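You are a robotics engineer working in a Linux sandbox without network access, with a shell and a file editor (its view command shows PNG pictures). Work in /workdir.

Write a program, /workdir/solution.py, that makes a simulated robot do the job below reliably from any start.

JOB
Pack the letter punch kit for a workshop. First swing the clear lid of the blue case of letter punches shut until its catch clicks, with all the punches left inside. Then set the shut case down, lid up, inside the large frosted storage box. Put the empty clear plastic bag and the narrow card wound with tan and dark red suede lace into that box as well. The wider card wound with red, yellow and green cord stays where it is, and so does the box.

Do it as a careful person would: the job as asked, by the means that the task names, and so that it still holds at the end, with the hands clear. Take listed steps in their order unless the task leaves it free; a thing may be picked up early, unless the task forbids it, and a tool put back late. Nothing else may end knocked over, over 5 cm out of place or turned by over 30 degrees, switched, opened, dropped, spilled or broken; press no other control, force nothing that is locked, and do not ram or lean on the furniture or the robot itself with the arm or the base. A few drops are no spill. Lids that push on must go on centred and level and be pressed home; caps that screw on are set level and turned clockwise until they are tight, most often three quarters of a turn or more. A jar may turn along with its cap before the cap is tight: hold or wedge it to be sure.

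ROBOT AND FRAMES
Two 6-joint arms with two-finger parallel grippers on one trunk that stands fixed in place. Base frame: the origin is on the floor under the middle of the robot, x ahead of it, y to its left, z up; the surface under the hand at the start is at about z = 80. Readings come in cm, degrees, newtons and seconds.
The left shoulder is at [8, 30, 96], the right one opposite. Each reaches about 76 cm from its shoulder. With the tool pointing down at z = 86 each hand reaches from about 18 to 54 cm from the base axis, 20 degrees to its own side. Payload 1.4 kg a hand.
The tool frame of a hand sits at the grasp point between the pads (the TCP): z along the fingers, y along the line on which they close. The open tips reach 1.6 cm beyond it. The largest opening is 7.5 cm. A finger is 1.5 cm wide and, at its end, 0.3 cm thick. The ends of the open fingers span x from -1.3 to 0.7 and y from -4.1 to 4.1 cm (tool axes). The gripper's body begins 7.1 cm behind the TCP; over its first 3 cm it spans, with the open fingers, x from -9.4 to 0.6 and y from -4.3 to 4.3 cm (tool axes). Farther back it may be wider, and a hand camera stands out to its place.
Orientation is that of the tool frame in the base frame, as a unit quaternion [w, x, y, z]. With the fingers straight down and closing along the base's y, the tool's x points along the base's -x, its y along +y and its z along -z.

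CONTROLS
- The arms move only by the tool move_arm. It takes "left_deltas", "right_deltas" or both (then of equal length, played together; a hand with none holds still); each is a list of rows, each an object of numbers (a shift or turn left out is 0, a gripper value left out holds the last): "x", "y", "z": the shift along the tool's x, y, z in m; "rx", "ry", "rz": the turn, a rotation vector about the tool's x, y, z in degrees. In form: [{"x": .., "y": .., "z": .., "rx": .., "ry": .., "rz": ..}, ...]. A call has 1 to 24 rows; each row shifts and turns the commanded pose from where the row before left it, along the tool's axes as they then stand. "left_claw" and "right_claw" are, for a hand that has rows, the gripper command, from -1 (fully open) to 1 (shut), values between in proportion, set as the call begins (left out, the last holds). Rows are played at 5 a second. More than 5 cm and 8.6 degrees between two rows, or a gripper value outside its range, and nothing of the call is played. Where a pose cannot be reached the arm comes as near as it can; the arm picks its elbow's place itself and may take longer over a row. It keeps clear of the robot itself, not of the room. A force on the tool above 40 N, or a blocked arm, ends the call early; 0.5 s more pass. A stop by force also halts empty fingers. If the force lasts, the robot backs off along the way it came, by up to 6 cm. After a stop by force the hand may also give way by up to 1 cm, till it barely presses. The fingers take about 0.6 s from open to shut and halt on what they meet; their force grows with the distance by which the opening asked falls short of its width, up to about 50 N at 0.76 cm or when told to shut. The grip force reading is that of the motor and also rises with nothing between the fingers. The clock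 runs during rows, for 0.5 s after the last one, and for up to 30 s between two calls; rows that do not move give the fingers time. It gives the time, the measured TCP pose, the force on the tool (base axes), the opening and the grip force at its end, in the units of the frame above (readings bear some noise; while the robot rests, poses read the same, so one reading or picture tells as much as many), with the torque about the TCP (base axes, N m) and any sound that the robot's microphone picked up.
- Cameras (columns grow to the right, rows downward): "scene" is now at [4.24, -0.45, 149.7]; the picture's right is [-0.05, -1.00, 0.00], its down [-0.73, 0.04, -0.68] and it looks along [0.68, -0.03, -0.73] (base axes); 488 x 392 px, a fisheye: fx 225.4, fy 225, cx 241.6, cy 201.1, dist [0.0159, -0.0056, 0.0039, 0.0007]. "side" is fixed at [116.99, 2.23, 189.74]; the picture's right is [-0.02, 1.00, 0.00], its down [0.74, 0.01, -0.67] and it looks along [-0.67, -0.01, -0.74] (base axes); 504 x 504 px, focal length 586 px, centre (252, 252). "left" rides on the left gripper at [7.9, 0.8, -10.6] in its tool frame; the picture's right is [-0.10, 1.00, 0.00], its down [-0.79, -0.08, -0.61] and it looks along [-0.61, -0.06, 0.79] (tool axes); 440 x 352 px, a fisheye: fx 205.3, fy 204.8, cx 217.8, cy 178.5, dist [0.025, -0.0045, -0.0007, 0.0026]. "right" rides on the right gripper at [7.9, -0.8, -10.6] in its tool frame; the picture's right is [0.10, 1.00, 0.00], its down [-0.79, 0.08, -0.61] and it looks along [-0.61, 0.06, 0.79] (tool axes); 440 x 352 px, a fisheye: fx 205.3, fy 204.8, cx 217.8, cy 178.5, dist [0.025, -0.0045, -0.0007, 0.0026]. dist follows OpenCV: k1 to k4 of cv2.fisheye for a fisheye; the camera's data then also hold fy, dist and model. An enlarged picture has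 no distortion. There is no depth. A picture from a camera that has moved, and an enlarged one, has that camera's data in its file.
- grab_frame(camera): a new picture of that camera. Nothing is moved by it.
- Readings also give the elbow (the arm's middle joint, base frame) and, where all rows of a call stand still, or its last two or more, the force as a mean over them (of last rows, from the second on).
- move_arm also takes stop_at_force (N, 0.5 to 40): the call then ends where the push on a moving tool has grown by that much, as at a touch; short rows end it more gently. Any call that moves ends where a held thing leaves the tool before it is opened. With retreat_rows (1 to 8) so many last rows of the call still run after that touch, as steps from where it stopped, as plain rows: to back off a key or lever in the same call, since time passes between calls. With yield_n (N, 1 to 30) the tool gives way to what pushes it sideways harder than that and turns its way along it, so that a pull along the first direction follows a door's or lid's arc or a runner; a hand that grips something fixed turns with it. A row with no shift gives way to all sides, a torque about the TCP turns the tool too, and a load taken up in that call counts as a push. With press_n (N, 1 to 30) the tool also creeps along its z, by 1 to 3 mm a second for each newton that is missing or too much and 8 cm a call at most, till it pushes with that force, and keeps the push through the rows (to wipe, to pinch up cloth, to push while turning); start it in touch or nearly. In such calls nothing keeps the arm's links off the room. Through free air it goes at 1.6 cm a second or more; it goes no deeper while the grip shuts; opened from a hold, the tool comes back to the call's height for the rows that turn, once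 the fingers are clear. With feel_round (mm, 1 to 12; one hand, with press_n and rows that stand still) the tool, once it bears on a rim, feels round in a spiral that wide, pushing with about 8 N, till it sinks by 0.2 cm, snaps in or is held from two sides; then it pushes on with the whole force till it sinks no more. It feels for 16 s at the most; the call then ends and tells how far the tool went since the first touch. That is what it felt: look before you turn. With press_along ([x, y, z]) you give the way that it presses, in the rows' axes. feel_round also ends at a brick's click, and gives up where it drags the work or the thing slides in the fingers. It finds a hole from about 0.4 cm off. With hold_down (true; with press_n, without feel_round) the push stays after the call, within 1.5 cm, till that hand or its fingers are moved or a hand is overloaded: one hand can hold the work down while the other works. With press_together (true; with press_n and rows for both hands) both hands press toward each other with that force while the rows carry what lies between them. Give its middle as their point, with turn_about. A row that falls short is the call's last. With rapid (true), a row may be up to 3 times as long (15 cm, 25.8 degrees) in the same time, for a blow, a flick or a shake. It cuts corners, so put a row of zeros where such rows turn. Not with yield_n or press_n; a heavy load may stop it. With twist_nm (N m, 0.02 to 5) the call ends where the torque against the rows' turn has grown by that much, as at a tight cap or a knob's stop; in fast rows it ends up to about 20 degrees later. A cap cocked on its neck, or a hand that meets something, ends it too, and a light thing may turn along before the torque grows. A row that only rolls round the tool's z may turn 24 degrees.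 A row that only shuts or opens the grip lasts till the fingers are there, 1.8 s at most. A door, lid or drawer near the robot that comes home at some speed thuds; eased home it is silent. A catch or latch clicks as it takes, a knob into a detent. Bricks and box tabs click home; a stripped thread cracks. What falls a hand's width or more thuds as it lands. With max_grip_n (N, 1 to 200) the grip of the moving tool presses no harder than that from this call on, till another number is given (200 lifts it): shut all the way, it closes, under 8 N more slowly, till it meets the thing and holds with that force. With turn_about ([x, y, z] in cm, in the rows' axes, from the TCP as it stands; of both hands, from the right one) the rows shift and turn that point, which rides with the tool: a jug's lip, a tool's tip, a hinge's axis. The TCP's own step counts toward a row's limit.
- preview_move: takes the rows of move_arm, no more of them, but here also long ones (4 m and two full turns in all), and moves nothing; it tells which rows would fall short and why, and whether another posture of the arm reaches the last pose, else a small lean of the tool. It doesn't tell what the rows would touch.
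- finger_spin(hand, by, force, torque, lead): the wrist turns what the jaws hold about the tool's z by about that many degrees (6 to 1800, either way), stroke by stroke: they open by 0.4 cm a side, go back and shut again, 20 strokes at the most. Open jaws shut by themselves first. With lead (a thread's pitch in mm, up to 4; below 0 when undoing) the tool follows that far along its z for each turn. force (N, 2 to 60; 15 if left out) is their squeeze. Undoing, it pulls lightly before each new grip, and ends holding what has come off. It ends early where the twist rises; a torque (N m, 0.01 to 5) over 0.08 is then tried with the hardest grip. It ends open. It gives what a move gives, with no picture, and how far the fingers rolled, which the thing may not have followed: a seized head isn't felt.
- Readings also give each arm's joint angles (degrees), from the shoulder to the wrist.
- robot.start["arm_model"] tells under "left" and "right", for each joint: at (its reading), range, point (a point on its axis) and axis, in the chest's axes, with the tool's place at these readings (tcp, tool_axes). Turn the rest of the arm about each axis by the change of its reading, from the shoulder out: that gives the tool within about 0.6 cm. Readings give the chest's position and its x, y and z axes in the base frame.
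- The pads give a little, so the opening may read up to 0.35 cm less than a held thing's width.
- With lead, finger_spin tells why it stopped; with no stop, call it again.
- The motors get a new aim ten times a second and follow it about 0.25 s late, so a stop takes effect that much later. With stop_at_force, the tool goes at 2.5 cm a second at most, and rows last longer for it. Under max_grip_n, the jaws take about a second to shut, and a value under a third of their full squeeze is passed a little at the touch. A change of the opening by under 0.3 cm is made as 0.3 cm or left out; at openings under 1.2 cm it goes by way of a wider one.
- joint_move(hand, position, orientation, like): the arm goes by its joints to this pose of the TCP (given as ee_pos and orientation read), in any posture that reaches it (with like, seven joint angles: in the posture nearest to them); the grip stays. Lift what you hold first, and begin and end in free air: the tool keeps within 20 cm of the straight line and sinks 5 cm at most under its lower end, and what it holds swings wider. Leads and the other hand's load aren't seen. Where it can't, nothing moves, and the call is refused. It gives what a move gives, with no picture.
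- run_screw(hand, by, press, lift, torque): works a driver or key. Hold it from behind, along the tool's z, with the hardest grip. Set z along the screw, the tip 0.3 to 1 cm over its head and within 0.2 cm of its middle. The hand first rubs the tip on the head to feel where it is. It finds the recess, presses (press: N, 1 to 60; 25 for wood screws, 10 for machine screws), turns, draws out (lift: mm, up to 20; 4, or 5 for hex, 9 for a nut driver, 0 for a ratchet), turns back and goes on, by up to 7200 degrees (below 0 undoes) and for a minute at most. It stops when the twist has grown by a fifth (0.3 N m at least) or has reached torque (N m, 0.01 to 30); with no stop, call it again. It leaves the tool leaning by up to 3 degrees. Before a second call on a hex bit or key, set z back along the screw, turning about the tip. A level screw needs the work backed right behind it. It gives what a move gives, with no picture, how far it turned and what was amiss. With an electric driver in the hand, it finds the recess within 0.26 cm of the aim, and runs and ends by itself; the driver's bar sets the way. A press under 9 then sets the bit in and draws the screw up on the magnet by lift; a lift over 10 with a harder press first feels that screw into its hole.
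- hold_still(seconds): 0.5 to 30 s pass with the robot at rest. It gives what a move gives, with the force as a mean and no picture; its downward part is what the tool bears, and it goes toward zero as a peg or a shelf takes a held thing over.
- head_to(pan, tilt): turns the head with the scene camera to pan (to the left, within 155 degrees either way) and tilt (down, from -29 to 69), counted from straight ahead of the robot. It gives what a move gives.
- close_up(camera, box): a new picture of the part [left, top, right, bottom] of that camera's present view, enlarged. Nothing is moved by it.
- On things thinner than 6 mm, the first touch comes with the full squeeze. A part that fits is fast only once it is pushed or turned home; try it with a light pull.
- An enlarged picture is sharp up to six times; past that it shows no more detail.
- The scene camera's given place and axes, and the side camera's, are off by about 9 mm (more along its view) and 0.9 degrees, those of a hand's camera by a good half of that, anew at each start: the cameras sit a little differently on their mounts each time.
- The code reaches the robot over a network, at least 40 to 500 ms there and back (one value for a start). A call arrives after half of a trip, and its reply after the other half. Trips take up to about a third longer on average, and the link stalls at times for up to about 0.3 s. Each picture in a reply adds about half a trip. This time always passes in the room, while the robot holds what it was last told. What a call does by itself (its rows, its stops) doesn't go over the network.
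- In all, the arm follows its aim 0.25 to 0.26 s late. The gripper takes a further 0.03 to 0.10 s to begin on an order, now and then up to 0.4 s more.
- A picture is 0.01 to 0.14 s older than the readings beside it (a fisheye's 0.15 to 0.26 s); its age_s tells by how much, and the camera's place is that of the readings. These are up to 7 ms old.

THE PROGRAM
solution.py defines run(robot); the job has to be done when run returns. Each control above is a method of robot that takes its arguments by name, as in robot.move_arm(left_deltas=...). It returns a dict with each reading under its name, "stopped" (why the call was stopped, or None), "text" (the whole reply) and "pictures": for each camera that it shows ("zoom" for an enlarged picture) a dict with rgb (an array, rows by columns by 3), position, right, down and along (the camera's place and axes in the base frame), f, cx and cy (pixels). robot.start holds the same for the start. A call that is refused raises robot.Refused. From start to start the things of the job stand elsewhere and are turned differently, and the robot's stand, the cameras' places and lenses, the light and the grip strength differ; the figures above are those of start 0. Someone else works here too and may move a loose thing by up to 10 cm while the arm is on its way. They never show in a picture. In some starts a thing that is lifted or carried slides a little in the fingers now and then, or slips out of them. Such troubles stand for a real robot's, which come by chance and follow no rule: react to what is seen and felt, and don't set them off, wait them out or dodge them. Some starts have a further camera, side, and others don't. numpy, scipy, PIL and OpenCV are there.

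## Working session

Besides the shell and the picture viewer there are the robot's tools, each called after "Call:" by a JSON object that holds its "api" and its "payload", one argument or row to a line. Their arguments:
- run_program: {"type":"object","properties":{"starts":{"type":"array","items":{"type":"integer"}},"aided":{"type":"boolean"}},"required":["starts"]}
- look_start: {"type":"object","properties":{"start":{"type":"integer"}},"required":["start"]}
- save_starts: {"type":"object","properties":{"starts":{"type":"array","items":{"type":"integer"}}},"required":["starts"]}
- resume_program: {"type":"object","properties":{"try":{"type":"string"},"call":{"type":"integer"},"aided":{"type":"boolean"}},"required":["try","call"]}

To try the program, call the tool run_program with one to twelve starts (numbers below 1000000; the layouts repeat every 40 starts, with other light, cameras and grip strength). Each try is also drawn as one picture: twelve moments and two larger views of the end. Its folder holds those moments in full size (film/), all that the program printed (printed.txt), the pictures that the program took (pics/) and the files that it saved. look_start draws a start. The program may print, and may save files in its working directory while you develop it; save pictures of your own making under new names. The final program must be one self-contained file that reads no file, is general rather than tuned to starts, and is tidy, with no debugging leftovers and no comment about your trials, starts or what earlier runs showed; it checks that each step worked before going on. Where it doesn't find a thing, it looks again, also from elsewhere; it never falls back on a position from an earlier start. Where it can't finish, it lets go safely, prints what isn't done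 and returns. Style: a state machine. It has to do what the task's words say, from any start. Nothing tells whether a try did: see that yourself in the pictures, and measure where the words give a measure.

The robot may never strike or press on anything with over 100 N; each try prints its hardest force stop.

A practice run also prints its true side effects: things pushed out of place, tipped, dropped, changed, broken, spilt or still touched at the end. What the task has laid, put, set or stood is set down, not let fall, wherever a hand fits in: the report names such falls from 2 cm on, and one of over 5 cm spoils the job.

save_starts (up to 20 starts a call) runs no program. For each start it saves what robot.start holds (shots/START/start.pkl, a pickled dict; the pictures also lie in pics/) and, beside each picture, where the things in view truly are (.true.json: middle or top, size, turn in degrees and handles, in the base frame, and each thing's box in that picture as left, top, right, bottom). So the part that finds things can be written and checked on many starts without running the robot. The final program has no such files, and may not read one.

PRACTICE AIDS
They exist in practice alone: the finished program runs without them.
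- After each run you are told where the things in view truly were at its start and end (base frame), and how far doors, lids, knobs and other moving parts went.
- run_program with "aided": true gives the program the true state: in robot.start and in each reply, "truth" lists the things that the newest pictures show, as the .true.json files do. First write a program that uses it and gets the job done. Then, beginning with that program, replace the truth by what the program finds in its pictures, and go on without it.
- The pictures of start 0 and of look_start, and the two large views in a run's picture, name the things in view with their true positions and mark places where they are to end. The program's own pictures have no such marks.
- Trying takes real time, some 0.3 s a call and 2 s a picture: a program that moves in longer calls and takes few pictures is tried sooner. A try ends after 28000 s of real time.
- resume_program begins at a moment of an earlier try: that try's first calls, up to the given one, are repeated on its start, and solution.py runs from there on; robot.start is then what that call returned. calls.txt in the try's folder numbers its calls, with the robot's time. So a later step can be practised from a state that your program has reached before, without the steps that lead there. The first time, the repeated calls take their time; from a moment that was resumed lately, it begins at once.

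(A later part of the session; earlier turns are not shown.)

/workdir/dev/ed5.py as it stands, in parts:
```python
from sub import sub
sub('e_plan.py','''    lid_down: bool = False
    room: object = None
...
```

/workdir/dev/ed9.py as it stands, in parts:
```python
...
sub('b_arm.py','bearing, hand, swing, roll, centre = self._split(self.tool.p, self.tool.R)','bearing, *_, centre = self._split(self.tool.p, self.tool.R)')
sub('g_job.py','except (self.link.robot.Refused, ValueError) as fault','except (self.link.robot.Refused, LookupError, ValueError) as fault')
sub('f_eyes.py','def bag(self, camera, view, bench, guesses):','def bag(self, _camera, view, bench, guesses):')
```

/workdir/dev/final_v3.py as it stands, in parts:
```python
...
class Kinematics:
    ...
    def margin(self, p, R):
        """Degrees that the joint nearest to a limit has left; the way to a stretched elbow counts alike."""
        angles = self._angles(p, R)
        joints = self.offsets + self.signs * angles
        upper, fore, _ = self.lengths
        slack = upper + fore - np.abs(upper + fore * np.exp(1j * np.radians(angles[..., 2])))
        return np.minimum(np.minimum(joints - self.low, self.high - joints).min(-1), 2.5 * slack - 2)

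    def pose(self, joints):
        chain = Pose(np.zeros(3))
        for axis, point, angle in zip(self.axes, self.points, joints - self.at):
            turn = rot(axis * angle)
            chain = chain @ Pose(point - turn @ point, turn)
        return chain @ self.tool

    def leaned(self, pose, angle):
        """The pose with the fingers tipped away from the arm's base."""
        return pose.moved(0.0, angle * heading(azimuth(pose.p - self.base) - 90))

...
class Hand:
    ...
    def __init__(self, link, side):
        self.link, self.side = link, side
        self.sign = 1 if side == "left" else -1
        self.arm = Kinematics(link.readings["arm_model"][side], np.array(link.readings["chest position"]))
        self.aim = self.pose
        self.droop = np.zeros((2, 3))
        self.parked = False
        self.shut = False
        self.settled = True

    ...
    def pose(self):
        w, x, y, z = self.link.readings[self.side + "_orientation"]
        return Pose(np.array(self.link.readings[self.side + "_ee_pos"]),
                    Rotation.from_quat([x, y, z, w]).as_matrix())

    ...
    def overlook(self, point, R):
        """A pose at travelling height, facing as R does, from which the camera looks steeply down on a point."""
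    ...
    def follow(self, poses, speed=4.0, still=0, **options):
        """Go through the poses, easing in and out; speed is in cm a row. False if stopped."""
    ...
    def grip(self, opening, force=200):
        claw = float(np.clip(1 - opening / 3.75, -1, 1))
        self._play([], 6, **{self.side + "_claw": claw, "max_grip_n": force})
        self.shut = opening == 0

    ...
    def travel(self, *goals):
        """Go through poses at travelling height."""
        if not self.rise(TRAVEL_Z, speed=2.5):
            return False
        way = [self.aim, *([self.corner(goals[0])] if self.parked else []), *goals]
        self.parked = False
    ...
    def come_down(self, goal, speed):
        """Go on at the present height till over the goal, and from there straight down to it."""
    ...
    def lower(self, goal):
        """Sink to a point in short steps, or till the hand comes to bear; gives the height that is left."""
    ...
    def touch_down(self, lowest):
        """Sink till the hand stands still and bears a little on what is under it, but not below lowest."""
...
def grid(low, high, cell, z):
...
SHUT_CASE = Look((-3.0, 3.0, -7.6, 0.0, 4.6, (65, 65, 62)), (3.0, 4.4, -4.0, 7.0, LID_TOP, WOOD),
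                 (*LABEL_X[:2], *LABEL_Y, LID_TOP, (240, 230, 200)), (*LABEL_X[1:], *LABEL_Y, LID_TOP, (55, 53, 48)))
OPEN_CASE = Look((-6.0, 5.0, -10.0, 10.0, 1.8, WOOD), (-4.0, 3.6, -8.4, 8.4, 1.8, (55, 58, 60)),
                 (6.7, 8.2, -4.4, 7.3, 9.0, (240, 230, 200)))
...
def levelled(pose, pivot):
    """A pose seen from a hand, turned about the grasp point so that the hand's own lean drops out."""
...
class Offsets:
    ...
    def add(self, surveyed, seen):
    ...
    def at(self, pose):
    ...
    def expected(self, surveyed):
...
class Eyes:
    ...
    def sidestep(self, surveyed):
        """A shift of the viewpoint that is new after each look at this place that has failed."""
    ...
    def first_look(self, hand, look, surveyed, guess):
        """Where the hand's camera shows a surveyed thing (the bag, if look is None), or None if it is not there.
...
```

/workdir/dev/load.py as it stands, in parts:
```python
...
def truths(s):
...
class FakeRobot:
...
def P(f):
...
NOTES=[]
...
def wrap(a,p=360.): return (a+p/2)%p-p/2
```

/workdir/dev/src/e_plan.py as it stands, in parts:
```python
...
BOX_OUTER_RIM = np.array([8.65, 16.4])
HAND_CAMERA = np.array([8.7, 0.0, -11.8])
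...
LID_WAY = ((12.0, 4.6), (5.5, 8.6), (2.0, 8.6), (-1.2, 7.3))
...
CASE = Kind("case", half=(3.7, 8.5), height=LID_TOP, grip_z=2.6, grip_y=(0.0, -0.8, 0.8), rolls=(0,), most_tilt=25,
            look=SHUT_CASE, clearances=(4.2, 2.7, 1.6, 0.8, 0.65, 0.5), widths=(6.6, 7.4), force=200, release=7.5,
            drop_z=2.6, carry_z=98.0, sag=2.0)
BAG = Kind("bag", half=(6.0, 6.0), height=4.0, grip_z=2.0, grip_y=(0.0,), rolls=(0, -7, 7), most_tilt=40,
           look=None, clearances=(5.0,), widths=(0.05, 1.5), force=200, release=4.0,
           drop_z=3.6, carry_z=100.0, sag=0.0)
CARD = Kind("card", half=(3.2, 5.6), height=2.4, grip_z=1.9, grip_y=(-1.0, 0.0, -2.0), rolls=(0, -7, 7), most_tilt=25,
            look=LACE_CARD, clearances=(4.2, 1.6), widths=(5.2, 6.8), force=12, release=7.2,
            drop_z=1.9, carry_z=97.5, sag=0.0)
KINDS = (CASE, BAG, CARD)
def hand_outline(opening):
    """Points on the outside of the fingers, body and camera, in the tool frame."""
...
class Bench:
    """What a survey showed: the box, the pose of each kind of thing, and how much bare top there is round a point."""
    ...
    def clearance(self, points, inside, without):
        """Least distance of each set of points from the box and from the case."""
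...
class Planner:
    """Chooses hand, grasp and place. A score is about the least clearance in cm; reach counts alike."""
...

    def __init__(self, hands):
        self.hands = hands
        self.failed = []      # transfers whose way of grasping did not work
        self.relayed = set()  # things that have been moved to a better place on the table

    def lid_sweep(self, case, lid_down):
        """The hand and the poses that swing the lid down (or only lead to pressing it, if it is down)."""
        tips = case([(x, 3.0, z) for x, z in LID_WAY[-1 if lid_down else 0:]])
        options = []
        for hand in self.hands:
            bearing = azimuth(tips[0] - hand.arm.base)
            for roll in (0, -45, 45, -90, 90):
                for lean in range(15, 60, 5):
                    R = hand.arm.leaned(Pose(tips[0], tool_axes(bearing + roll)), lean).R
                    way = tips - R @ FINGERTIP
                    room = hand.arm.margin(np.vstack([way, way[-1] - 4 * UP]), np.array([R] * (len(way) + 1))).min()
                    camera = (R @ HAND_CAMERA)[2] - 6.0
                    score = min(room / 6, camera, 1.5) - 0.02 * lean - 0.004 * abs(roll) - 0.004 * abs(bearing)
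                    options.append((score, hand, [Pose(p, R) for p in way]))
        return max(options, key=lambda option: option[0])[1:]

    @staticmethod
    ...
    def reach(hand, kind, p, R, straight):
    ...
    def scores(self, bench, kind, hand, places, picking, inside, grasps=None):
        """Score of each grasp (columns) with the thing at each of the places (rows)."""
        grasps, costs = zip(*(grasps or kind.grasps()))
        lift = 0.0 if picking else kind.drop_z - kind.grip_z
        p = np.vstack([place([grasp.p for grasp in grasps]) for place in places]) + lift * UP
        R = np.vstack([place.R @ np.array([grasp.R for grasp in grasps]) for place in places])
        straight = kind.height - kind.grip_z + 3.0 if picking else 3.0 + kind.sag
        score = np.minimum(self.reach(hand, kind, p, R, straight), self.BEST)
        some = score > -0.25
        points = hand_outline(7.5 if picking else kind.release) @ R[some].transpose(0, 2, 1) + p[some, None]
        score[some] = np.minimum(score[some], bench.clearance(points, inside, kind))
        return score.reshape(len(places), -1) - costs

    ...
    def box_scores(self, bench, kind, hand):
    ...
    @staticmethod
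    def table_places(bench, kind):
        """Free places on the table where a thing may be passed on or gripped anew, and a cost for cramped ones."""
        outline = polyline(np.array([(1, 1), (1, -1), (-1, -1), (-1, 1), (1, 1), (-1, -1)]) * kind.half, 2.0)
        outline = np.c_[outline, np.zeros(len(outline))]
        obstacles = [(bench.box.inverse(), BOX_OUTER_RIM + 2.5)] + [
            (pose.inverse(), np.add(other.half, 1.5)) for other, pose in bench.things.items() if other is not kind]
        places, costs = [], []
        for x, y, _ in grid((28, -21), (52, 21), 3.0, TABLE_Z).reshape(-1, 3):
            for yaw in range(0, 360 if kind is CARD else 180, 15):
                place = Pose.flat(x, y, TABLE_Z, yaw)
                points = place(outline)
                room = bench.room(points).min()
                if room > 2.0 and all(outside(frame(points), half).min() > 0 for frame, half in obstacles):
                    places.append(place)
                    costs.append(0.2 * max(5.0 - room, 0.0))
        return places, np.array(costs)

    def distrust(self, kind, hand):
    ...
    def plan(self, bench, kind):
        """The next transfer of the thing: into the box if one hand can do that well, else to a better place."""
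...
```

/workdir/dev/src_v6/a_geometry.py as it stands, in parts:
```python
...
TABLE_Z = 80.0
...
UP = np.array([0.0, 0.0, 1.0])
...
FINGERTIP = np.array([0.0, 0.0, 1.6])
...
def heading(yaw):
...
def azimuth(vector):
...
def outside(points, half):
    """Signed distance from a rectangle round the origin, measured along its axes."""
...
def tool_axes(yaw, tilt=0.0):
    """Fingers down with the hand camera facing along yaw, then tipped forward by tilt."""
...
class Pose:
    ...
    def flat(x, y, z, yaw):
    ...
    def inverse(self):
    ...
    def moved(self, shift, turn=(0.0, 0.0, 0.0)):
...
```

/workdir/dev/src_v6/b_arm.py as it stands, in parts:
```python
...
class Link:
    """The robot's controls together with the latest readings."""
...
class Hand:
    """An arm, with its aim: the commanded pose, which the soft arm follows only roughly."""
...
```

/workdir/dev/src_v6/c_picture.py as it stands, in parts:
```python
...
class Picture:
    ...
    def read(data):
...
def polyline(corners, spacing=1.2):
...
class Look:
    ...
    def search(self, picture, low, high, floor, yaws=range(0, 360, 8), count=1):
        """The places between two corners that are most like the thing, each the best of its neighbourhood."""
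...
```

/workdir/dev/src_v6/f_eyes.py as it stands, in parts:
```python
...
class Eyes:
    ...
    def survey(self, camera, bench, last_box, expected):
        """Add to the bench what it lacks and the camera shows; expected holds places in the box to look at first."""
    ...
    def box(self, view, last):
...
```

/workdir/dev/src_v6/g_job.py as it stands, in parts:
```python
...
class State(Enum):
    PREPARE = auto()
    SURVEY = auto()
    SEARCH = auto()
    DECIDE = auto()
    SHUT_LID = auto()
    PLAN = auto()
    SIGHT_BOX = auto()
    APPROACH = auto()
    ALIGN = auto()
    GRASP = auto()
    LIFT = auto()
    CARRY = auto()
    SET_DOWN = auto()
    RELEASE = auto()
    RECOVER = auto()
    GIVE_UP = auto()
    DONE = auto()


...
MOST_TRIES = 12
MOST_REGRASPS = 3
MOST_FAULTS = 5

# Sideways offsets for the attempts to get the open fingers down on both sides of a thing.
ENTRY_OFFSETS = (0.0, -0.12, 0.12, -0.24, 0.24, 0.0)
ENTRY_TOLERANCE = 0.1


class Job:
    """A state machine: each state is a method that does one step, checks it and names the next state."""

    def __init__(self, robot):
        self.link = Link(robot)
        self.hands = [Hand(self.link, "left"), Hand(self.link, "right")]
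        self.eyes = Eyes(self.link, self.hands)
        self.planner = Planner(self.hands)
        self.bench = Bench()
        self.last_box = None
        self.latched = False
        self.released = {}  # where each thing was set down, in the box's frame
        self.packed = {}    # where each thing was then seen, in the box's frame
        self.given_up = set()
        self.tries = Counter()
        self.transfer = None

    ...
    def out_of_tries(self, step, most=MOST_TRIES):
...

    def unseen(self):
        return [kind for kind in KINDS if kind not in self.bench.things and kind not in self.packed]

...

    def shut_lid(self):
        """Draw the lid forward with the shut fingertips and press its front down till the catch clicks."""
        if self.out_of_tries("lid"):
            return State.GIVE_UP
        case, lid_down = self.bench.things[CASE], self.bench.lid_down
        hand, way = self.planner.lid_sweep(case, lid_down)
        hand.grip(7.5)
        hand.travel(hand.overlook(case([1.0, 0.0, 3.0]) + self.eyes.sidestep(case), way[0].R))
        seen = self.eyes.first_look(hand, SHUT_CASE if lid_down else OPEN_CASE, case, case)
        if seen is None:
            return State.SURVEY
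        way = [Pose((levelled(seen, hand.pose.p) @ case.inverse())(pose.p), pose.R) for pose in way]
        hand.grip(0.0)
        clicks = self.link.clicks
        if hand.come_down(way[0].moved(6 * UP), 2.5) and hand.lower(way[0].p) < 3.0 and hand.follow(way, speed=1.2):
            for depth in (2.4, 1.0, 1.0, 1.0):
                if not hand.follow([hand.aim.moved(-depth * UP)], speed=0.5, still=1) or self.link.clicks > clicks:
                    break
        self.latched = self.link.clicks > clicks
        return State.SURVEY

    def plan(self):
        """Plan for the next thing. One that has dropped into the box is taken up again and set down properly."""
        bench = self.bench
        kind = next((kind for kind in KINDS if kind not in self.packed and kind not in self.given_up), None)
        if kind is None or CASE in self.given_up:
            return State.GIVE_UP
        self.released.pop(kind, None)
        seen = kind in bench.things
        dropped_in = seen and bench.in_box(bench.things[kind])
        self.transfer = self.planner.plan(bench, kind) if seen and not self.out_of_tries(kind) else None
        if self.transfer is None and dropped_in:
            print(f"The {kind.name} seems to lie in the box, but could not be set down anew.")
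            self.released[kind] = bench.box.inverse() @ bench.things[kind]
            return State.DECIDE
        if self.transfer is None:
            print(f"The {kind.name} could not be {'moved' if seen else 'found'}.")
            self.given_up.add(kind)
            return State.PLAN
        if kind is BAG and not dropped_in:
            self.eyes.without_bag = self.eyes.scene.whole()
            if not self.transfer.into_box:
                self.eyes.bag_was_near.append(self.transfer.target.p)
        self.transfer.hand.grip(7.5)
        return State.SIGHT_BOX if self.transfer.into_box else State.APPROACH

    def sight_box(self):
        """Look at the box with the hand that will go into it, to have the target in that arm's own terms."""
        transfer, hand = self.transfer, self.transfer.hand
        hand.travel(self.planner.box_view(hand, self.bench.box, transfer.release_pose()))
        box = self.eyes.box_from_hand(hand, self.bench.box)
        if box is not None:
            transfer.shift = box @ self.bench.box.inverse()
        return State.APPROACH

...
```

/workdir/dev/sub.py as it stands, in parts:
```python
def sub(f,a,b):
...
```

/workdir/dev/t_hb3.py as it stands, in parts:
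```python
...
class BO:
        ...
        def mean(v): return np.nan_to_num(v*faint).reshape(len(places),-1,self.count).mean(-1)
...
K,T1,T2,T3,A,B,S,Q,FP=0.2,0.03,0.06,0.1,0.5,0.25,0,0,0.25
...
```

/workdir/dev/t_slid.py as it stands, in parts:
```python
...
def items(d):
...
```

```bash
cd /workdir/dev; sed -n '1,54p;68,133p;210,300p' src/f_eyes.py; grep -n "def read" -A12 src/c_picture.py
```

```text
# ---------------------------------------------------------------- looking

class Camera:
    def __init__(self, link, name):
        self.link, self.name = link, name
        self.lens = None

    def placed(self, picture):
        return picture

    def take(self, box=None):
        return self.link.picture(self.name, box)

    def whole(self):
        self.lens = self.take()
        return self.placed(self.lens)

    def zoom(self, pose, half, height):
        """An enlarged picture of a block that stands at pose."""
        block = [(x, y, z) for x in (-half[0], half[0]) for y in (-half[1], half[1]) for z in (0, height)]
        pixels = self.placed(self.lens).project(pose(block))
        size = np.array(self.lens.rgb.shape[1::-1])
        low = np.clip(pixels.min(0), 0, size - 24)
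        high = np.clip(pixels.max(0), low + 24, size)
        return self.placed(self.take([int(value) for value in (*low, *high)]))

    def label(self, case, slides=()):
        """The share of the label's edges that a close look shows, and the pose of the case by them.

        The case may be nearer or farther than it is thought to be, or lower by one of the slides.
        """
        picture = self.zoom(case @ Pose(LABEL_MIDDLE), (4.4, 7.2), -max(slides, default=0.0))
        ray = case(LABEL_MIDDLE) - picture.camera.p
        shifts = [farther * ray / np.linalg.norm(ray) for farther in (0.0, -1.8, 1.8)]
        shifts += [-slide * case.R[:, 2] for slide in slides]
        fits = [label_pose(picture, case.moved(shift)) for shift in shifts]
        return max(fits, key=lambda fit: fit[0] + 0.05 * (fit is fits[0]))


class HandCamera(Camera):
    def __init__(self, hand):
        super().__init__(hand.link, hand.side)
        self.hand = hand
        self.mount = None

    def placed(self, picture):
        return picture if self.mount is None else replace(picture, camera=self.hand.pose @ self.mount)

    def take(self, box=None):
        self.hand.settle()
        return super().take(box)

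def levelled(pose, pivot):
    """A pose seen from a hand, turned about the grasp point so that the hand's own lean drops out."""
    axis = np.cross(pose.R[:, 2], UP)
    turn = rot(pose.slope * axis / max(np.linalg.norm(axis), 1e-9))
    return Pose(pivot + turn @ (pose.p - pivot), turn @ pose.R)


def seated(pose, picture, floor):
    """A pose slid along the line of sight till it stands on the floor."""
    ray = pose.p + 4 * UP - picture.camera.p
    return pose.moved(ray * (floor - pose.p[2]) / ray[2])


def match(look, picture, guess, reach, turn=180, close=False):
    """The score and pose of the best likeness within reach of a guess, and turned from it by no more than turn."""
    yaws = guess.yaw + np.arange(-turn, turn + 1, 8)
    return look.refine(picture, look.search(picture, guess.p - reach, guess.p + reach, guess.p[2], yaws)[0], close)


def match_shut_case(picture, guess):
    """The score, the share of its label's edges and the pose; the guess may be the wrong way round."""
    fits = []
    for turn, bonus in ((0, 0.1), (180, 0.0)):
        score, pose = match(SHUT_CASE, picture, guess.moved(0.0, turn * UP), 4, 88)
        agreement, _ = label_pose(picture, pose)
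        fits.append((score + 0.5 * agreement + bonus, (score, agreement, pose)))
    return max(fits, key=lambda fit: fit[0])[1]


def match_box(picture, guess, reach, turn, tilts=False):
    """The score and pose of the box near a guess. A hand's camera errs most in slope, the head's in distance."""
    leans, heights, count = ((-4, 0, 4), (0.0,), 12) if tilts else ((0,), (-1.5, 1.0, 3.5), 5)
    turns = [rot([x, y, z]) @ guess.R for x in leans for y in leans for z in np.arange(-turn, turn + 1, 2.5)]
    coarse, rough, fine = (BoxOutline(picture, guess.p, width) for width in (0.8, 0.7, 0.45))
    middles = [seated(guess, picture, TABLE_Z + height).p for height in heights]
    starts = [start for p in middles for start in coarse.search(p - reach, p + reach, p[2], turns, 1, count)]
    return max((fine.refine(rough.refine(start, tilts)[1], tilts) for start in starts), key=lambda fit: fit[0])


class Offsets:
    """How far the hands see things from where the head sees them; that changes smoothly over the bench."""

    def __init__(self):
        self.places, self.offsets = [], []

    def add(self, surveyed, seen):
        self.places.append(surveyed.p)
        self.offsets.append(seen.p - surveyed.p)

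    def at(self, pose):
        weights = np.array([1 / (np.sum((place - pose.p) ** 2) + 100) ** 2 for place in self.places])
        return weights @ self.offsets / weights.sum() if self.places else np.zeros(3)

    def expected(self, surveyed):
        return surveyed.moved(self.at(surveyed) * [1, 1, 0])


class Eyes:
    def __init__(self, link, hands):
        self.scene = Camera(link, "scene")
        self.on = {hand: HandCamera(hand) for hand in hands}
        self.offsets = Offsets()
        self.doubted = []        # surveyed places at which a hand did not see the thing
        self.without_bag = None  # a picture of the box before the bag went in
        self.bag_was_near = []   # places on the table where the bag has been seen or put

            if change > (0.03 if guesses else 0.06) and score < 0.72:
                return place
        if score > 0.68 or guesses:
            return pose if score > 0.68 else None
        if score > bench.faint_bag[0]:
            bench.faint_bag = score, pose
        score, pose = max((find_bag(view, point - 8, point + 8, TABLE_Z, free) for point in self.bag_was_near),
                          key=lambda fit: fit[0], default=(0.0, None))
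        note("bag near", score, pose)
        return pose if score > 0.45 else None

    def doubts(self, surveyed):
        return sum(np.linalg.norm(surveyed.p - place) < 1.5 for place in self.doubted)

    def sidestep(self, surveyed):
        """A shift of the viewpoint that is new after each look at this place that has failed."""
        doubts = self.doubts(surveyed)
        return 2.5 * heading(100.0 * doubts) * (doubts > 0)

    def first_look(self, hand, look, surveyed, guess):
        """Where the hand's camera shows a surveyed thing (the bag, if look is None), or None if it is not there.

        Once a second survey has confirmed the place, the thing has not been moved and the hand's view is trusted.
        """
        view = self.on[hand].whole()
        if look is None:
            score, seen = find_bag(view, guess.p - 7, guess.p + 7, guess.p[2])
            note("hand bag", score, seen)
            seen = Pose(seen.p, guess.R) if score > 0.42 else None
        else:
            near, wide = (match(look, view, guess, reach, 24) for reach in (4, 11))
            note("hand wide", *near, *wide)
            rough = [near, wide] if wide[0] > near[0] + 0.08 else [near]
            _, seen = max((self.closer_look(hand, look, pose, False) for _, pose in rough), key=lambda fit: fit[0])
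        if seen is None or (np.linalg.norm(seen.p - guess.p) > 5 and not self.doubts(surveyed)):
            self.doubted.append(surveyed.p)
            return None
        self.offsets.add(surveyed, levelled(seen, hand.pose.p))
        return seen

    def closer_look(self, hand, look, guess, close):
        """The score and pose of the case or the card in an enlarged picture; no pose if it is not at the guess."""
        camera, kind = self.on[hand], CARD if look is LACE_CARD else CASE
        if not (close and look is SHUT_CASE):
            picture = camera.zoom(guess, np.add(kind.half, 2.5), kind.height)
            score, guess = match(look, picture, guess, 3, 16, close)
            note("hand " + kind.name, score, guess)
            if score < (0.4 if close else 0.5):
                return score, None
            if look is not SHUT_CASE:
                return score, guess
        agreement, pose = camera.label(guess)
        note("hand label", agreement, pose)
        return agreement, pose if agreement > (0.45 if close else 0.6) else None

    def box_from_hand(self, hand, surveyed):
        guess = self.offsets.expected(surveyed)
        score, pose = match_box(self.on[hand].whole(), guess, 4.5, 7.5, True)
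        pose = levelled(pose, hand.pose.p)
        note("hand box", score, pose)
        if score < 0.5 or np.linalg.norm(pose.p - guess.p) > 5.5:
            return None
        self.offsets.add(surveyed, pose)
        return pose

    def box_moved(self, box):
        """Whether the scene camera shows the box clearly better somewhere else than where it stood."""
        picture = self.scene.zoom(box, BOX_OUTER_RIM + 10, BOX_RIM_Z)
        here, _ = match_box(picture, box, 0.8, 2.5)
        there, pose = match_box(picture, box, 11.0, 15)
        note("box moved", here, there, pose)
        return there > max(here + 0.2, 0.55) and np.linalg.norm(seated(pose, picture, TABLE_Z).p - box.p) > 3.0

    def case_in_hand(self, hand, grasp):
        """The tool's pose in the frame of the case that it holds, unless the camera sees the label edge on."""
        hand.settle()
        agreement, case = self.on[hand].label(hand.pose @ grasp.inverse(), slides=(1.5, 3.0))
        seen = case.inverse() @ hand.pose
        edge_on = seen(self.on[hand].mount.p)[2] < LID_TOP + 3.0
        note("held", agreement, grasp @ seen.inverse(), "edge" if edge_on else "")
        return grasp if edge_on or agreement < 0.58 + 0.03 * abs(seen.p[2] - grasp.p[2]) else seen
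14:    def read(data):
15-        axes = Rotation.from_matrix(np.array([data["right"], data["down"], data["along"]]).T).as_matrix()
16-        return Picture(data["rgb"].astype(np.float32), Pose(np.array(data["position"]), axes),
17-                       np.array([data["f"], data.get("fy", data["f"])]), np.array([data["cx"], data["cy"]]),
18-                       data["dist"] if data.get("model") == "fisheye" else None)
19-
20-    def project(self, points):
21-        local = self.camera.inverse()(points)
22-        if self.fisheye is None:
23-            return self.centre + self.focal * local[..., :2] / np.maximum(local[..., 2:], 1e-3)
24-        radius = np.maximum(np.linalg.norm(local[..., :2], axis=-1, keepdims=True), 1e-9)
25-        angle = np.minimum(np.arctan2(radius, local[..., 2:]), 1.5)
26-        bent = angle * np.polyval([*self.fisheye[::-1], 1.0], angle ** 2)
```

```bash
cd /workdir/dev; cat > t_238b.py <<'E'
from load import *
from PIL import Image
def pic(n):
    f=f'../runs/036_start238/pics/{n}';d=json.load(open(f+'.json'));d['rgb']=np.array(Image.open(f+'.png').convert('RGB'));return Picture.read(d)
k=Link(FakeRobot(38));Hs=[Hand(k,'left'),Hand(k,'right')]
Q=[pic(n) for n in ('114_scene','115_zoom','116_zoom','117_zoom')]
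k.picture=lambda cam,box=None:Q.pop(0)
E=Eyes(k,Hs);B=Bench();E.survey(E.scene,B,Pose.flat(48.7,-32,80,-7),{})
print('box',B.box.p.round(2),round(B.box.yaw,1),{a.name:(b.p.round(2),round(b.yaw,1)) for a,b in B.things.items()})
print('case in box frame',(B.box.inverse()@B.things[CASE]).p.round(2))
pl=Planner(Hs);pl.plan(B,CASE);print(NOTES[-1])
for h in Hs:
    print(h.side,'pick',pl.scores(B,CASE,h,[B.things[CASE]],True,False).max().round(2),'put',pl.box_scores(B,CASE,h)[1].max().round(2))
pickle.dump((B.box.p,B.box.yaw,B.things[CASE].p,B.things[CASE].yaw),open('b238.pkl','wb'))
E
python3 t_238b.py 2>&1 | grep -v Warn | cut -c1-250
```

```text
box [ 50.53 -33.73  80.  ] -7.8 {'case': (array([52.82, -8.  , 80.  ]), -8.0), 'card': (array([46.66, 40.74, 80.  ]), -36.7), 'bag': (array([50.48, 19.66, 80.  ]), 0.0)}
case in box frame [-1.21 25.8   0.  ]
('plan', 'case', np.float64(-0.3112807982216097), np.float64(-0.3112807982216097))
left pick -0.33 put -0.33
right pick -0.31 put 1.56
```

```bash
cd /workdir; python3 - <<'E'
import re,glob
from collections import Counter
C=Counter();n=0
for d in sorted(glob.glob('runs/0[12]*_*')):
    try: L=open(d+'/log.txt').read().split('\n')
    except: continue
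    n+=1;kind=st=None
    for l in L:
        if l.startswith('=='):
            w=l.split();st=w[1]
            if st=='APPROACH': kind=w[2];hd=l[12:]
        if 'left the tool' in l:
            C[kind,st]+=1
            if st!='LIFT': print(d[5:],st,re.search(r'p=(\[.*?\])',l)[1],hd[:90])
print(n,C)
E
```

```text
013_start10 CARRY [47.68, -0.74, 92.7] case right src [48.7 -0.4 80. ] 0 tgt [ 48.  -45.   80.3] -169 box tilt 35
013_start13 CARRY [37.37, 10.56, 92.69] case left src [37.8 10.8 80. ] 0 tgt [37. 12. 80.] 165 table tilt 15
013_start13 CARRY [28.45, 48.83, 93.68] card left src [28.5 49.7 80. ] 160 tgt [31. 18. 80.] 0 table tilt 15
015_start48 CARRY [30.61, 44.26, 90.17] card left src [29.7 43.1 80. ] -142 tgt [31.  0. 80.] -90 table tilt 15
015_start48 CARRY [31.77, 1.27, 89.06] card right src [32.3  1.7 80. ] -90 tgt [ 38.2 -35.7  80.3] 12 box tilt 0
015_start52 CARRY [46.14, 36.92, 94.43] card left src [47.3 34.9 80. ] -114 tgt [37.  3. 80.] -150 table tilt 15
015_start57 CARRY [47.32, 1.84, 100.73] case left src [46.2 -0.5 80. ] -1 tgt [46.  0. 80.] 105 table tilt 35
015_start57 CARRY [47.49, 2.62, 94.16] case right src [46.3  2.3 80. ] 99 tgt [ 43.6 -23.6  80.3] 179 box tilt 30
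015_start78 CARRY [47.65, 1.58, 98.41] case right src [45.7 -0.6 80. ] 1 tgt [ 48.2 -25.9  80.3] -6 box tilt 25
015_start78 CARRY [42.81, 38.08, 93.0] card left src [40.9 37.  80. ] -37 tgt [40.  0. 80.] -15 table tilt -5
015_start78 CARRY [42.98, 41.96, 90.32] card left src [40.8 40.9 80. ] -34 tgt [40.  0. 80.] -15 table tilt -5
016_start18 CARRY [38.88, 6.31, 97.66] card left src [45.4 35.4 80. ] 77 tgt [34.  0. 80.] -60 table tilt 15
018_start35 SET_DOWN [35.01, -20.01, 85.21] card right src [ 35.5 -19.9  80. ] 16 tgt [ 34.  -19.8  80.3] 16 box tilt 20
020_start104 CARRY [40.82, 6.84, 97.43] card left src [46.8 41.9 80. ] -143 tgt [40.  0. 80.] -135 table tilt 15
021_start112 SET_DOWN [44.43, -38.34, 85.65] card right src [37.5 -0.2 80. ] 2 tgt [ 44.4 -38.7  80.3] 161 box tilt 25
027_start177 CARRY [45.42, 1.27, 98.38] card left src [39.4 43.9 80. ] 99 tgt [46.  0. 80.] -60 table tilt 0
174 Counter({('case', 'LIFT'): 20, ('card', 'LIFT'): 13, ('card', 'CARRY'): 9, ('case', 'CARRY'): 5, ('card', 'SET_DOWN'): 2})
```

```bash
cd /workdir/dev; cat > t_mc.py <<'E'
import os
os.environ['OMP_NUM_THREADS']=os.environ['OPENBLAS_NUM_THREADS']='1'
from load import *
rng=np.random.default_rng(0)
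def setup(s):
    k=Link(FakeRobot(s));Hs=[Hand(k,'left'),Hand(k,'right')];T=truths(s)
    c=T['letter punch case'];b=T['frosted storage box'];kk=T['suede lace card'];g=T['clear cord bag']
    B=Bench(Pose.flat(*b['centre'][:2],80,wrap(b['yaw']+90,180)),{CASE:Pose.flat(*c['centre'][:2],80,c['yaw']+90),BAG:Pose.flat(*g['centre'][:2],80,0),CARD:Pose.flat(*kk['centre'][:2],80,kk['yaw'])},True)
    cx=c['centre'][0];B.room=lambda P:np.minimum(P[:,0]-(cx-14.5),cx+12.5-P[:,0])
    return Planner(Hs),B
def against(B,kind,yawspread):
    end=B.box.R[:,1]*np.sign(B.box.R[1,1]);yaw=B.box.yaw+rng.choice([0,180])+rng.uniform(-yawspread,yawspread)
    p=B.box.p+16*end+rng.uniform(-4,4)*B.box.R[:,0]
    out=np.c_[polyline(np.array([(1,1),(1,-1),(-1,-1),(-1,1),(1,1)])*kind.half,0.5)];out=np.c_[out,np.zeros(len(out))]
    while outside(B.box.inverse()(Pose.flat(*p,yaw)(out)),BOX_OUTER_RIM-0.4).min()<0: p=p+0.2*end
    return Pose.flat(*(p+rng.uniform(0,1.5)*end),yaw)
if __name__=='__main__':
  for kind,spread in ((CASE,20),(CASE,90),(CARD,30),(CARD,90),(BAG,0)):
    S=[]
    for s in range(40):
        if s==26: continue
        pl,B=setup(s)
        if kind is not CASE: B.things[CASE]=B.box@Pose.flat(0,6.5,0.3,0)
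        for i in range(5):
            src=against(B,kind,spread)
            srcs=[src.moved(0,y*UP) for y in (range(0,180,15) if kind is BAG else (0,))]
            S.append(max(pl.scores(B,kind,h,srcs,True,False).max() for h in pl.hands))
    S=np.array(S);print(kind.name,spread,'no plan %.2f  under 0.2: %.2f'%((S<=-0.2).mean(),(S<0.2).mean()))
E
time python3 t_mc.py
```

```text
case 20 no plan 0.07  under 0.2: 0.10
case 90 no plan 0.20  under 0.2: 0.24
card 30 no plan 0.07  under 0.2: 0.07
card 90 no plan 0.35  under 0.2: 0.41
bag 0 no plan 0.01  under 0.2: 0.03
real	0m9.040s
user	0m8.603s
sys	0m0.415s
```

```bash
cd /workdir/dev
python3 - <<'E'
from sub import sub
sub('e_plan.py','''    def __init__(self, hands):
        self.hands = hands
        self.failed = []      # transfers whose way of grasping did not work
        self.relayed = set()  # things that have been moved to a better place on the table

    def lid_sweep(self, case, lid_down):
        """The hand and the poses that swing the lid down (or only lead to pressing it, if it is down)."""
        tips = case([(x, 3.0, z) for x, z in LID_WAY[-1 if lid_down else 0:]])
        options = []
        for hand in self.hands:
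            bearing = azimuth(tips[0] - hand.arm.base)
            for roll in (0, -45, 45, -90, 90):
                for lean in range(15, 60, 5):
                    R = hand.arm.leaned(Pose(tips[0], tool_axes(bearing + roll)), lean).R
                    way = tips - R @ FINGERTIP
                    room = hand.arm.margin(np.vstack([way, way[-1] - 4 * UP]), np.array([R] * (len(way) + 1))).min()
                    camera = (R @ HAND_CAMERA)[2] - 6.0
                    score = min(room / 6, camera, 1.5) - 0.02 * lean - 0.004 * abs(roll) - 0.004 * abs(bearing)
                    options.append((score, hand, [Pose(p, R) for p in way]))
        return max(options, key=lambda option: option[0])[1:]
''','''    def __init__(self, hands, offsets):
        self.hands, self.offsets = hands, offsets
        self.failed = []      # transfers whose way of grasping did not work
        self.relayed = set()  # things that have been moved to a better place on the table

    def strokes(self, tips):
        """Ways to lead the fingertips through points and press at the last: each a score, a cost, a hand and poses."""
        for hand in self.hands:
            bearing = azimuth(tips[0] - hand.arm.base)
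            for roll, lean in product((0, -45, 45, -90, 90), range(15, 60, 5)):
                R = hand.arm.leaned(Pose(tips[0], tool_axes(bearing + roll)), lean).R
                way = [Pose(tip - R @ FINGERTIP, R) for tip in tips]
                places = np.array([pose.p for pose in way] + [way[-1].p - 4 * UP])
                room = hand.arm.margin(places, np.array([R] * len(places))).min()
                camera = (R @ HAND_CAMERA)[2] - 6.0
                yield min(room / 6, camera, 1.5), 0.02 * lean + 0.004 * (abs(roll) + abs(bearing)), hand, way

    def lid_sweep(self, case, lid_down):
        """The hand and the poses that swing the lid down (or only lead to pressing it, if it is down)."""
        tips = case([(x, 3.0, z) for x, z in LID_WAY[-1 if lid_down else 0:]])
        return max(self.strokes(tips), key=lambda stroke: stroke[0] - stroke[1])[2:]

    def drag(self, bench, kind):
        """The hand and the two poses that draw a thing by its top to where it can be gripped, or None."""
        source, options = bench.things[kind], []
        nearby = [source.moved(length * heading(yaw)) for length in (5, 8) for yaw in range(0, 360, 30)]
        for place, cramped in zip(*self.free_places(bench, kind, nearby)):
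            pick = max(self.scores(bench, kind, hand, [place], True, False).max() for hand in self.hands)
            for score, cost, hand, way in self.strokes(np.array([source.p, place.p]) + kind.height * UP):
                gap = bench.clearance(np.array([pose(hand_outline(0.0)) for pose in way]), False, kind).min()
                if min(score, gap, pick) > self.USABLE:
                    options.append((min(score, gap, pick) - cost - cramped, hand, way))
        return max(options, key=lambda option: option[0])[1:] if options else None
''')
sub('e_plan.py','''        score = np.minimum(self.reach(hand, kind, p, R, straight), self.BEST)
''','''        shifts = np.repeat([self.offsets.at(place) * [1, 1, 0] for place in places], len(grasps), axis=0)
        score = np.minimum(self.reach(hand, kind, p + shifts, R, straight), self.BEST)
''')
sub('e_plan.py','''    def table_places(bench, kind):
        """Free places on the table where a thing may be passed on or gripped anew, and a cost for cramped ones."""
''','''    def free_places(bench, kind, candidates):
        """Those of the places on the table where there is room for the thing, and a cost for cramped ones."""
''')
sub('e_plan.py','''        for x, y, _ in grid((28, -21), (52, 21), 3.0, TABLE_Z).reshape(-1, 3):
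            for yaw in range(0, 360 if kind is CARD else 180, 15):
                place = Pose.flat(x, y, TABLE_Z, yaw)
                points = place(outline)
                room = bench.room(points).min()
                if room > 2.0 and all(outside(frame(points), half).min() > 0 for frame, half in obstacles):
                    places.append(place)
                    costs.append(0.2 * max(5.0 - room, 0.0))
        return places, np.array(costs)
''','''        for place in candidates:
            points = place(outline)
            room = bench.room(points).min()
            if room > 2.0 and all(outside(frame(points), half).min() > 0 for frame, half in obstacles):
                places.append(place)
                costs.append(0.2 * max(5.0 - room, 0.0))
        return places, np.array(costs)

    def table_places(self, bench, kind):
        """Free places in front of the robot, where a thing may be passed on or gripped anew."""
        spots = grid((28, -21), (52, 21), 3.0, TABLE_Z).reshape(-1, 3)
        yaws = range(0, 360 if kind is CARD else 180, 15)
        return self.free_places(bench, kind, [Pose.flat(*spot, yaw) for spot, yaw in product(spots, yaws)])
''')
sub('g_job.py','Planner(self.hands)','Planner(self.hands, self.eyes.offsets)')
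sub('g_job.py','''    PLAN = auto()
''','''    PLAN = auto()
    DRAW_CLEAR = auto()
''')
sub('g_job.py','''MOST_REGRASPS = 3
''','''MOST_REGRASPS = 3
MOST_DRAGS = 4
''')
sub('g_job.py','''    def shut_lid(self):
        """Draw the lid forward with the shut fingertips and press its front down till the catch clicks."""
        if self.out_of_tries("lid"):
            return State.GIVE_UP
        case, lid_down = self.bench.things[CASE], self.bench.lid_down
        hand, way = self.planner.lid_sweep(case, lid_down)
        hand.grip(7.5)
        hand.travel(hand.overlook(case([1.0, 0.0, 3.0]) + self.eyes.sidestep(case), way[0].R))
        seen = self.eyes.first_look(hand, SHUT_CASE if lid_down else OPEN_CASE, case, case)
        if seen is None:
            return State.SURVEY
        way = [Pose((levelled(seen, hand.pose.p) @ case.inverse())(pose.p), pose.R) for pose in way]
        hand.grip(0.0)
        clicks = self.link.clicks
        if hand.come_down(way[0].moved(6 * UP), 2.5) and hand.lower(way[0].p) < 3.0 and hand.follow(way, speed=1.2):
''','''    def begin_stroke(self, hand, way, look, thing):
        """Look at a thing and bring the shut fingertips over the start of a way; gives the way by that look."""
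        hand.grip(7.5)
        hand.travel(hand.overlook(thing([1.0, 0.0, 3.0]) + self.eyes.sidestep(thing), way[0].R))
        seen = self.eyes.first_look(hand, look, thing, self.eyes.offsets.expected(thing))
        if seen is None:
            return None
        way = [Pose((levelled(seen, hand.pose.p) @ thing.inverse())(pose.p), pose.R) for pose in way]
        hand.grip(0.0)
        return way if hand.come_down(way[0].moved(6 * UP), 2.5) else None

    def shut_lid(self):
        """Draw the lid forward with the shut fingertips and press its front down till the catch clicks."""
        if self.out_of_tries("lid"):
            return State.GIVE_UP
        case, lid_down, clicks = self.bench.things[CASE], self.bench.lid_down, self.link.clicks
        hand, way = self.planner.lid_sweep(case, lid_down)
        way = self.begin_stroke(hand, way, SHUT_CASE if lid_down else OPEN_CASE, case)
        if way is not None and hand.lower(way[0].p) < 3.0 and hand.follow(way, speed=1.2):
''')
sub('g_job.py','''        kind = next((kind for kind in KINDS if kind not in self.packed and kind not in self.given_up), None)
        if kind is None''','''        kind = self.next_kind()
        if kind is None''')
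sub('g_job.py','''        if self.transfer is None:
            print(f"The {kind.name} could not be {'moved' if seen else 'found'}.")
            self.given_up.add(kind)
            return State.PLAN
''','''        if self.transfer is None:
            return State.DRAW_CLEAR if seen else self.leave(kind, "found")
''')
sub('g_job.py','''    def sight_box(self):
''','''    def draw_clear(self):
        """Press the shut fingertips on a thing that no grasp fits, as beside the box, and draw it to a better place."""
        kind = self.next_kind()
        spent = self.out_of_tries((kind, "drag"), MOST_DRAGS) or self.tries[kind] > MOST_TRIES
        drag = None if spent else self.planner.drag(self.bench, kind)
        if drag is None:
            return self.leave(kind, "moved")
        hand, way = drag
        way = self.begin_stroke(hand, way, kind.look, self.bench.things[kind])
        if way is not None:
            hand.lower(way[0].p + UP)
            hand.touch_down(way[0].p[2] - kind.height)
            pressed = hand.aim.moved(-DRAG_PRESS * UP)
            hand.follow([pressed, pressed.moved(way[1].p - way[0].p)], speed=1.0, still=1)
        return State.SURVEY

    def sight_box(self):
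''')
sub('g_job.py','''    def unseen(self):
''','''    def leave(self, kind, reason):
        print(f"The {kind.name} could not be {reason}.")
        self.given_up.add(kind)
        return State.PLAN

    def next_kind(self):
        return next((kind for kind in KINDS if kind not in self.packed and kind not in self.given_up), None)

    def unseen(self):
''')
sub('g_job.py','''ENTRY_TOLERANCE = 0.1
''','''ENTRY_TOLERANCE = 0.1

# How far the aim goes on below a touch, so that the soft arm presses hard enough to draw a thing along.
DRAG_PRESS = 1.5
''')
E
grep -n "def grid" -A8 src/a_geometry.py; grep -n "def moved" -A4 src/a_geometry.py
cat > injC.py <<'E'


import pickle as _p2
_ARM=__ARM__
_ji=Job.__init__
def _init(self,robot):
    robot.start.setdefault('arm_model',_ARM)
    _ji(self,robot); self.latched=True
Job.__init__=_init
E
python3 - <<'E'
import pickle
m=pickle.load(open('/workdir/shots/38/start.pkl','rb'))['arm_model']
s=open('/workdir/dev/injC.py').read().replace('__ARM__',repr(m));open('/workdir/dev/injC.py','w').write(s)
E
sed -i 's/Planner(Hs)/Planner(Hs,Offsets())/' t_238b.py t_mc.py t_plan3.py
cat >> t_238b.py <<'E'
t=time.time();d=pl.drag(B,CASE);print(time.time()-t,d and (d[0].side,[p.p.round(1) for p in d[1]],d[1][0].R[:,2].round(2)))
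pl.offsets.add(Pose.flat(50,0,80,0),Pose.flat(47.5,-0.4,80,0));pl.plan(B,CASE);print(NOTES[-1])
E
python3 t_238b.py 2>&1 | grep -v Warn | cut -c1-250
```

```text
82:    def moved(self, shift, turn=(0.0, 0.0, 0.0)):
83-        return Pose(self.p + shift, rot(turn) @ self.R)
84-
85-    def toward(self, other, share):
86-        return self.moved(share * (other.p - self.p), share * rotvec(other.R @ self.R.T))
box [ 50.53 -33.73  80.  ] -7.8 {'case': (array([52.82, -8.  , 80.  ]), -8.0), 'card': (array([46.66, 40.74, 80.  ]), -36.7), 'bag': (array([50.48, 19.66, 80.  ]), 0.0)}
case in box frame [-1.21 25.8   0.  ]
('plan', 'case', np.float64(-0.3112807982216097), np.float64(-0.3112807982216097))
left pick -0.33 put -0.33
right pick -0.31 put 1.56
0.299954891204834 ('right', [array([52.3, -8.2, 87.2]), array([45.4, -4.2, 87.2])], array([ 0.31,  0.15, -0.94]))
('plan', 'case', np.float64(0.24779485595172032), np.float64(0.24779485595172032))
```

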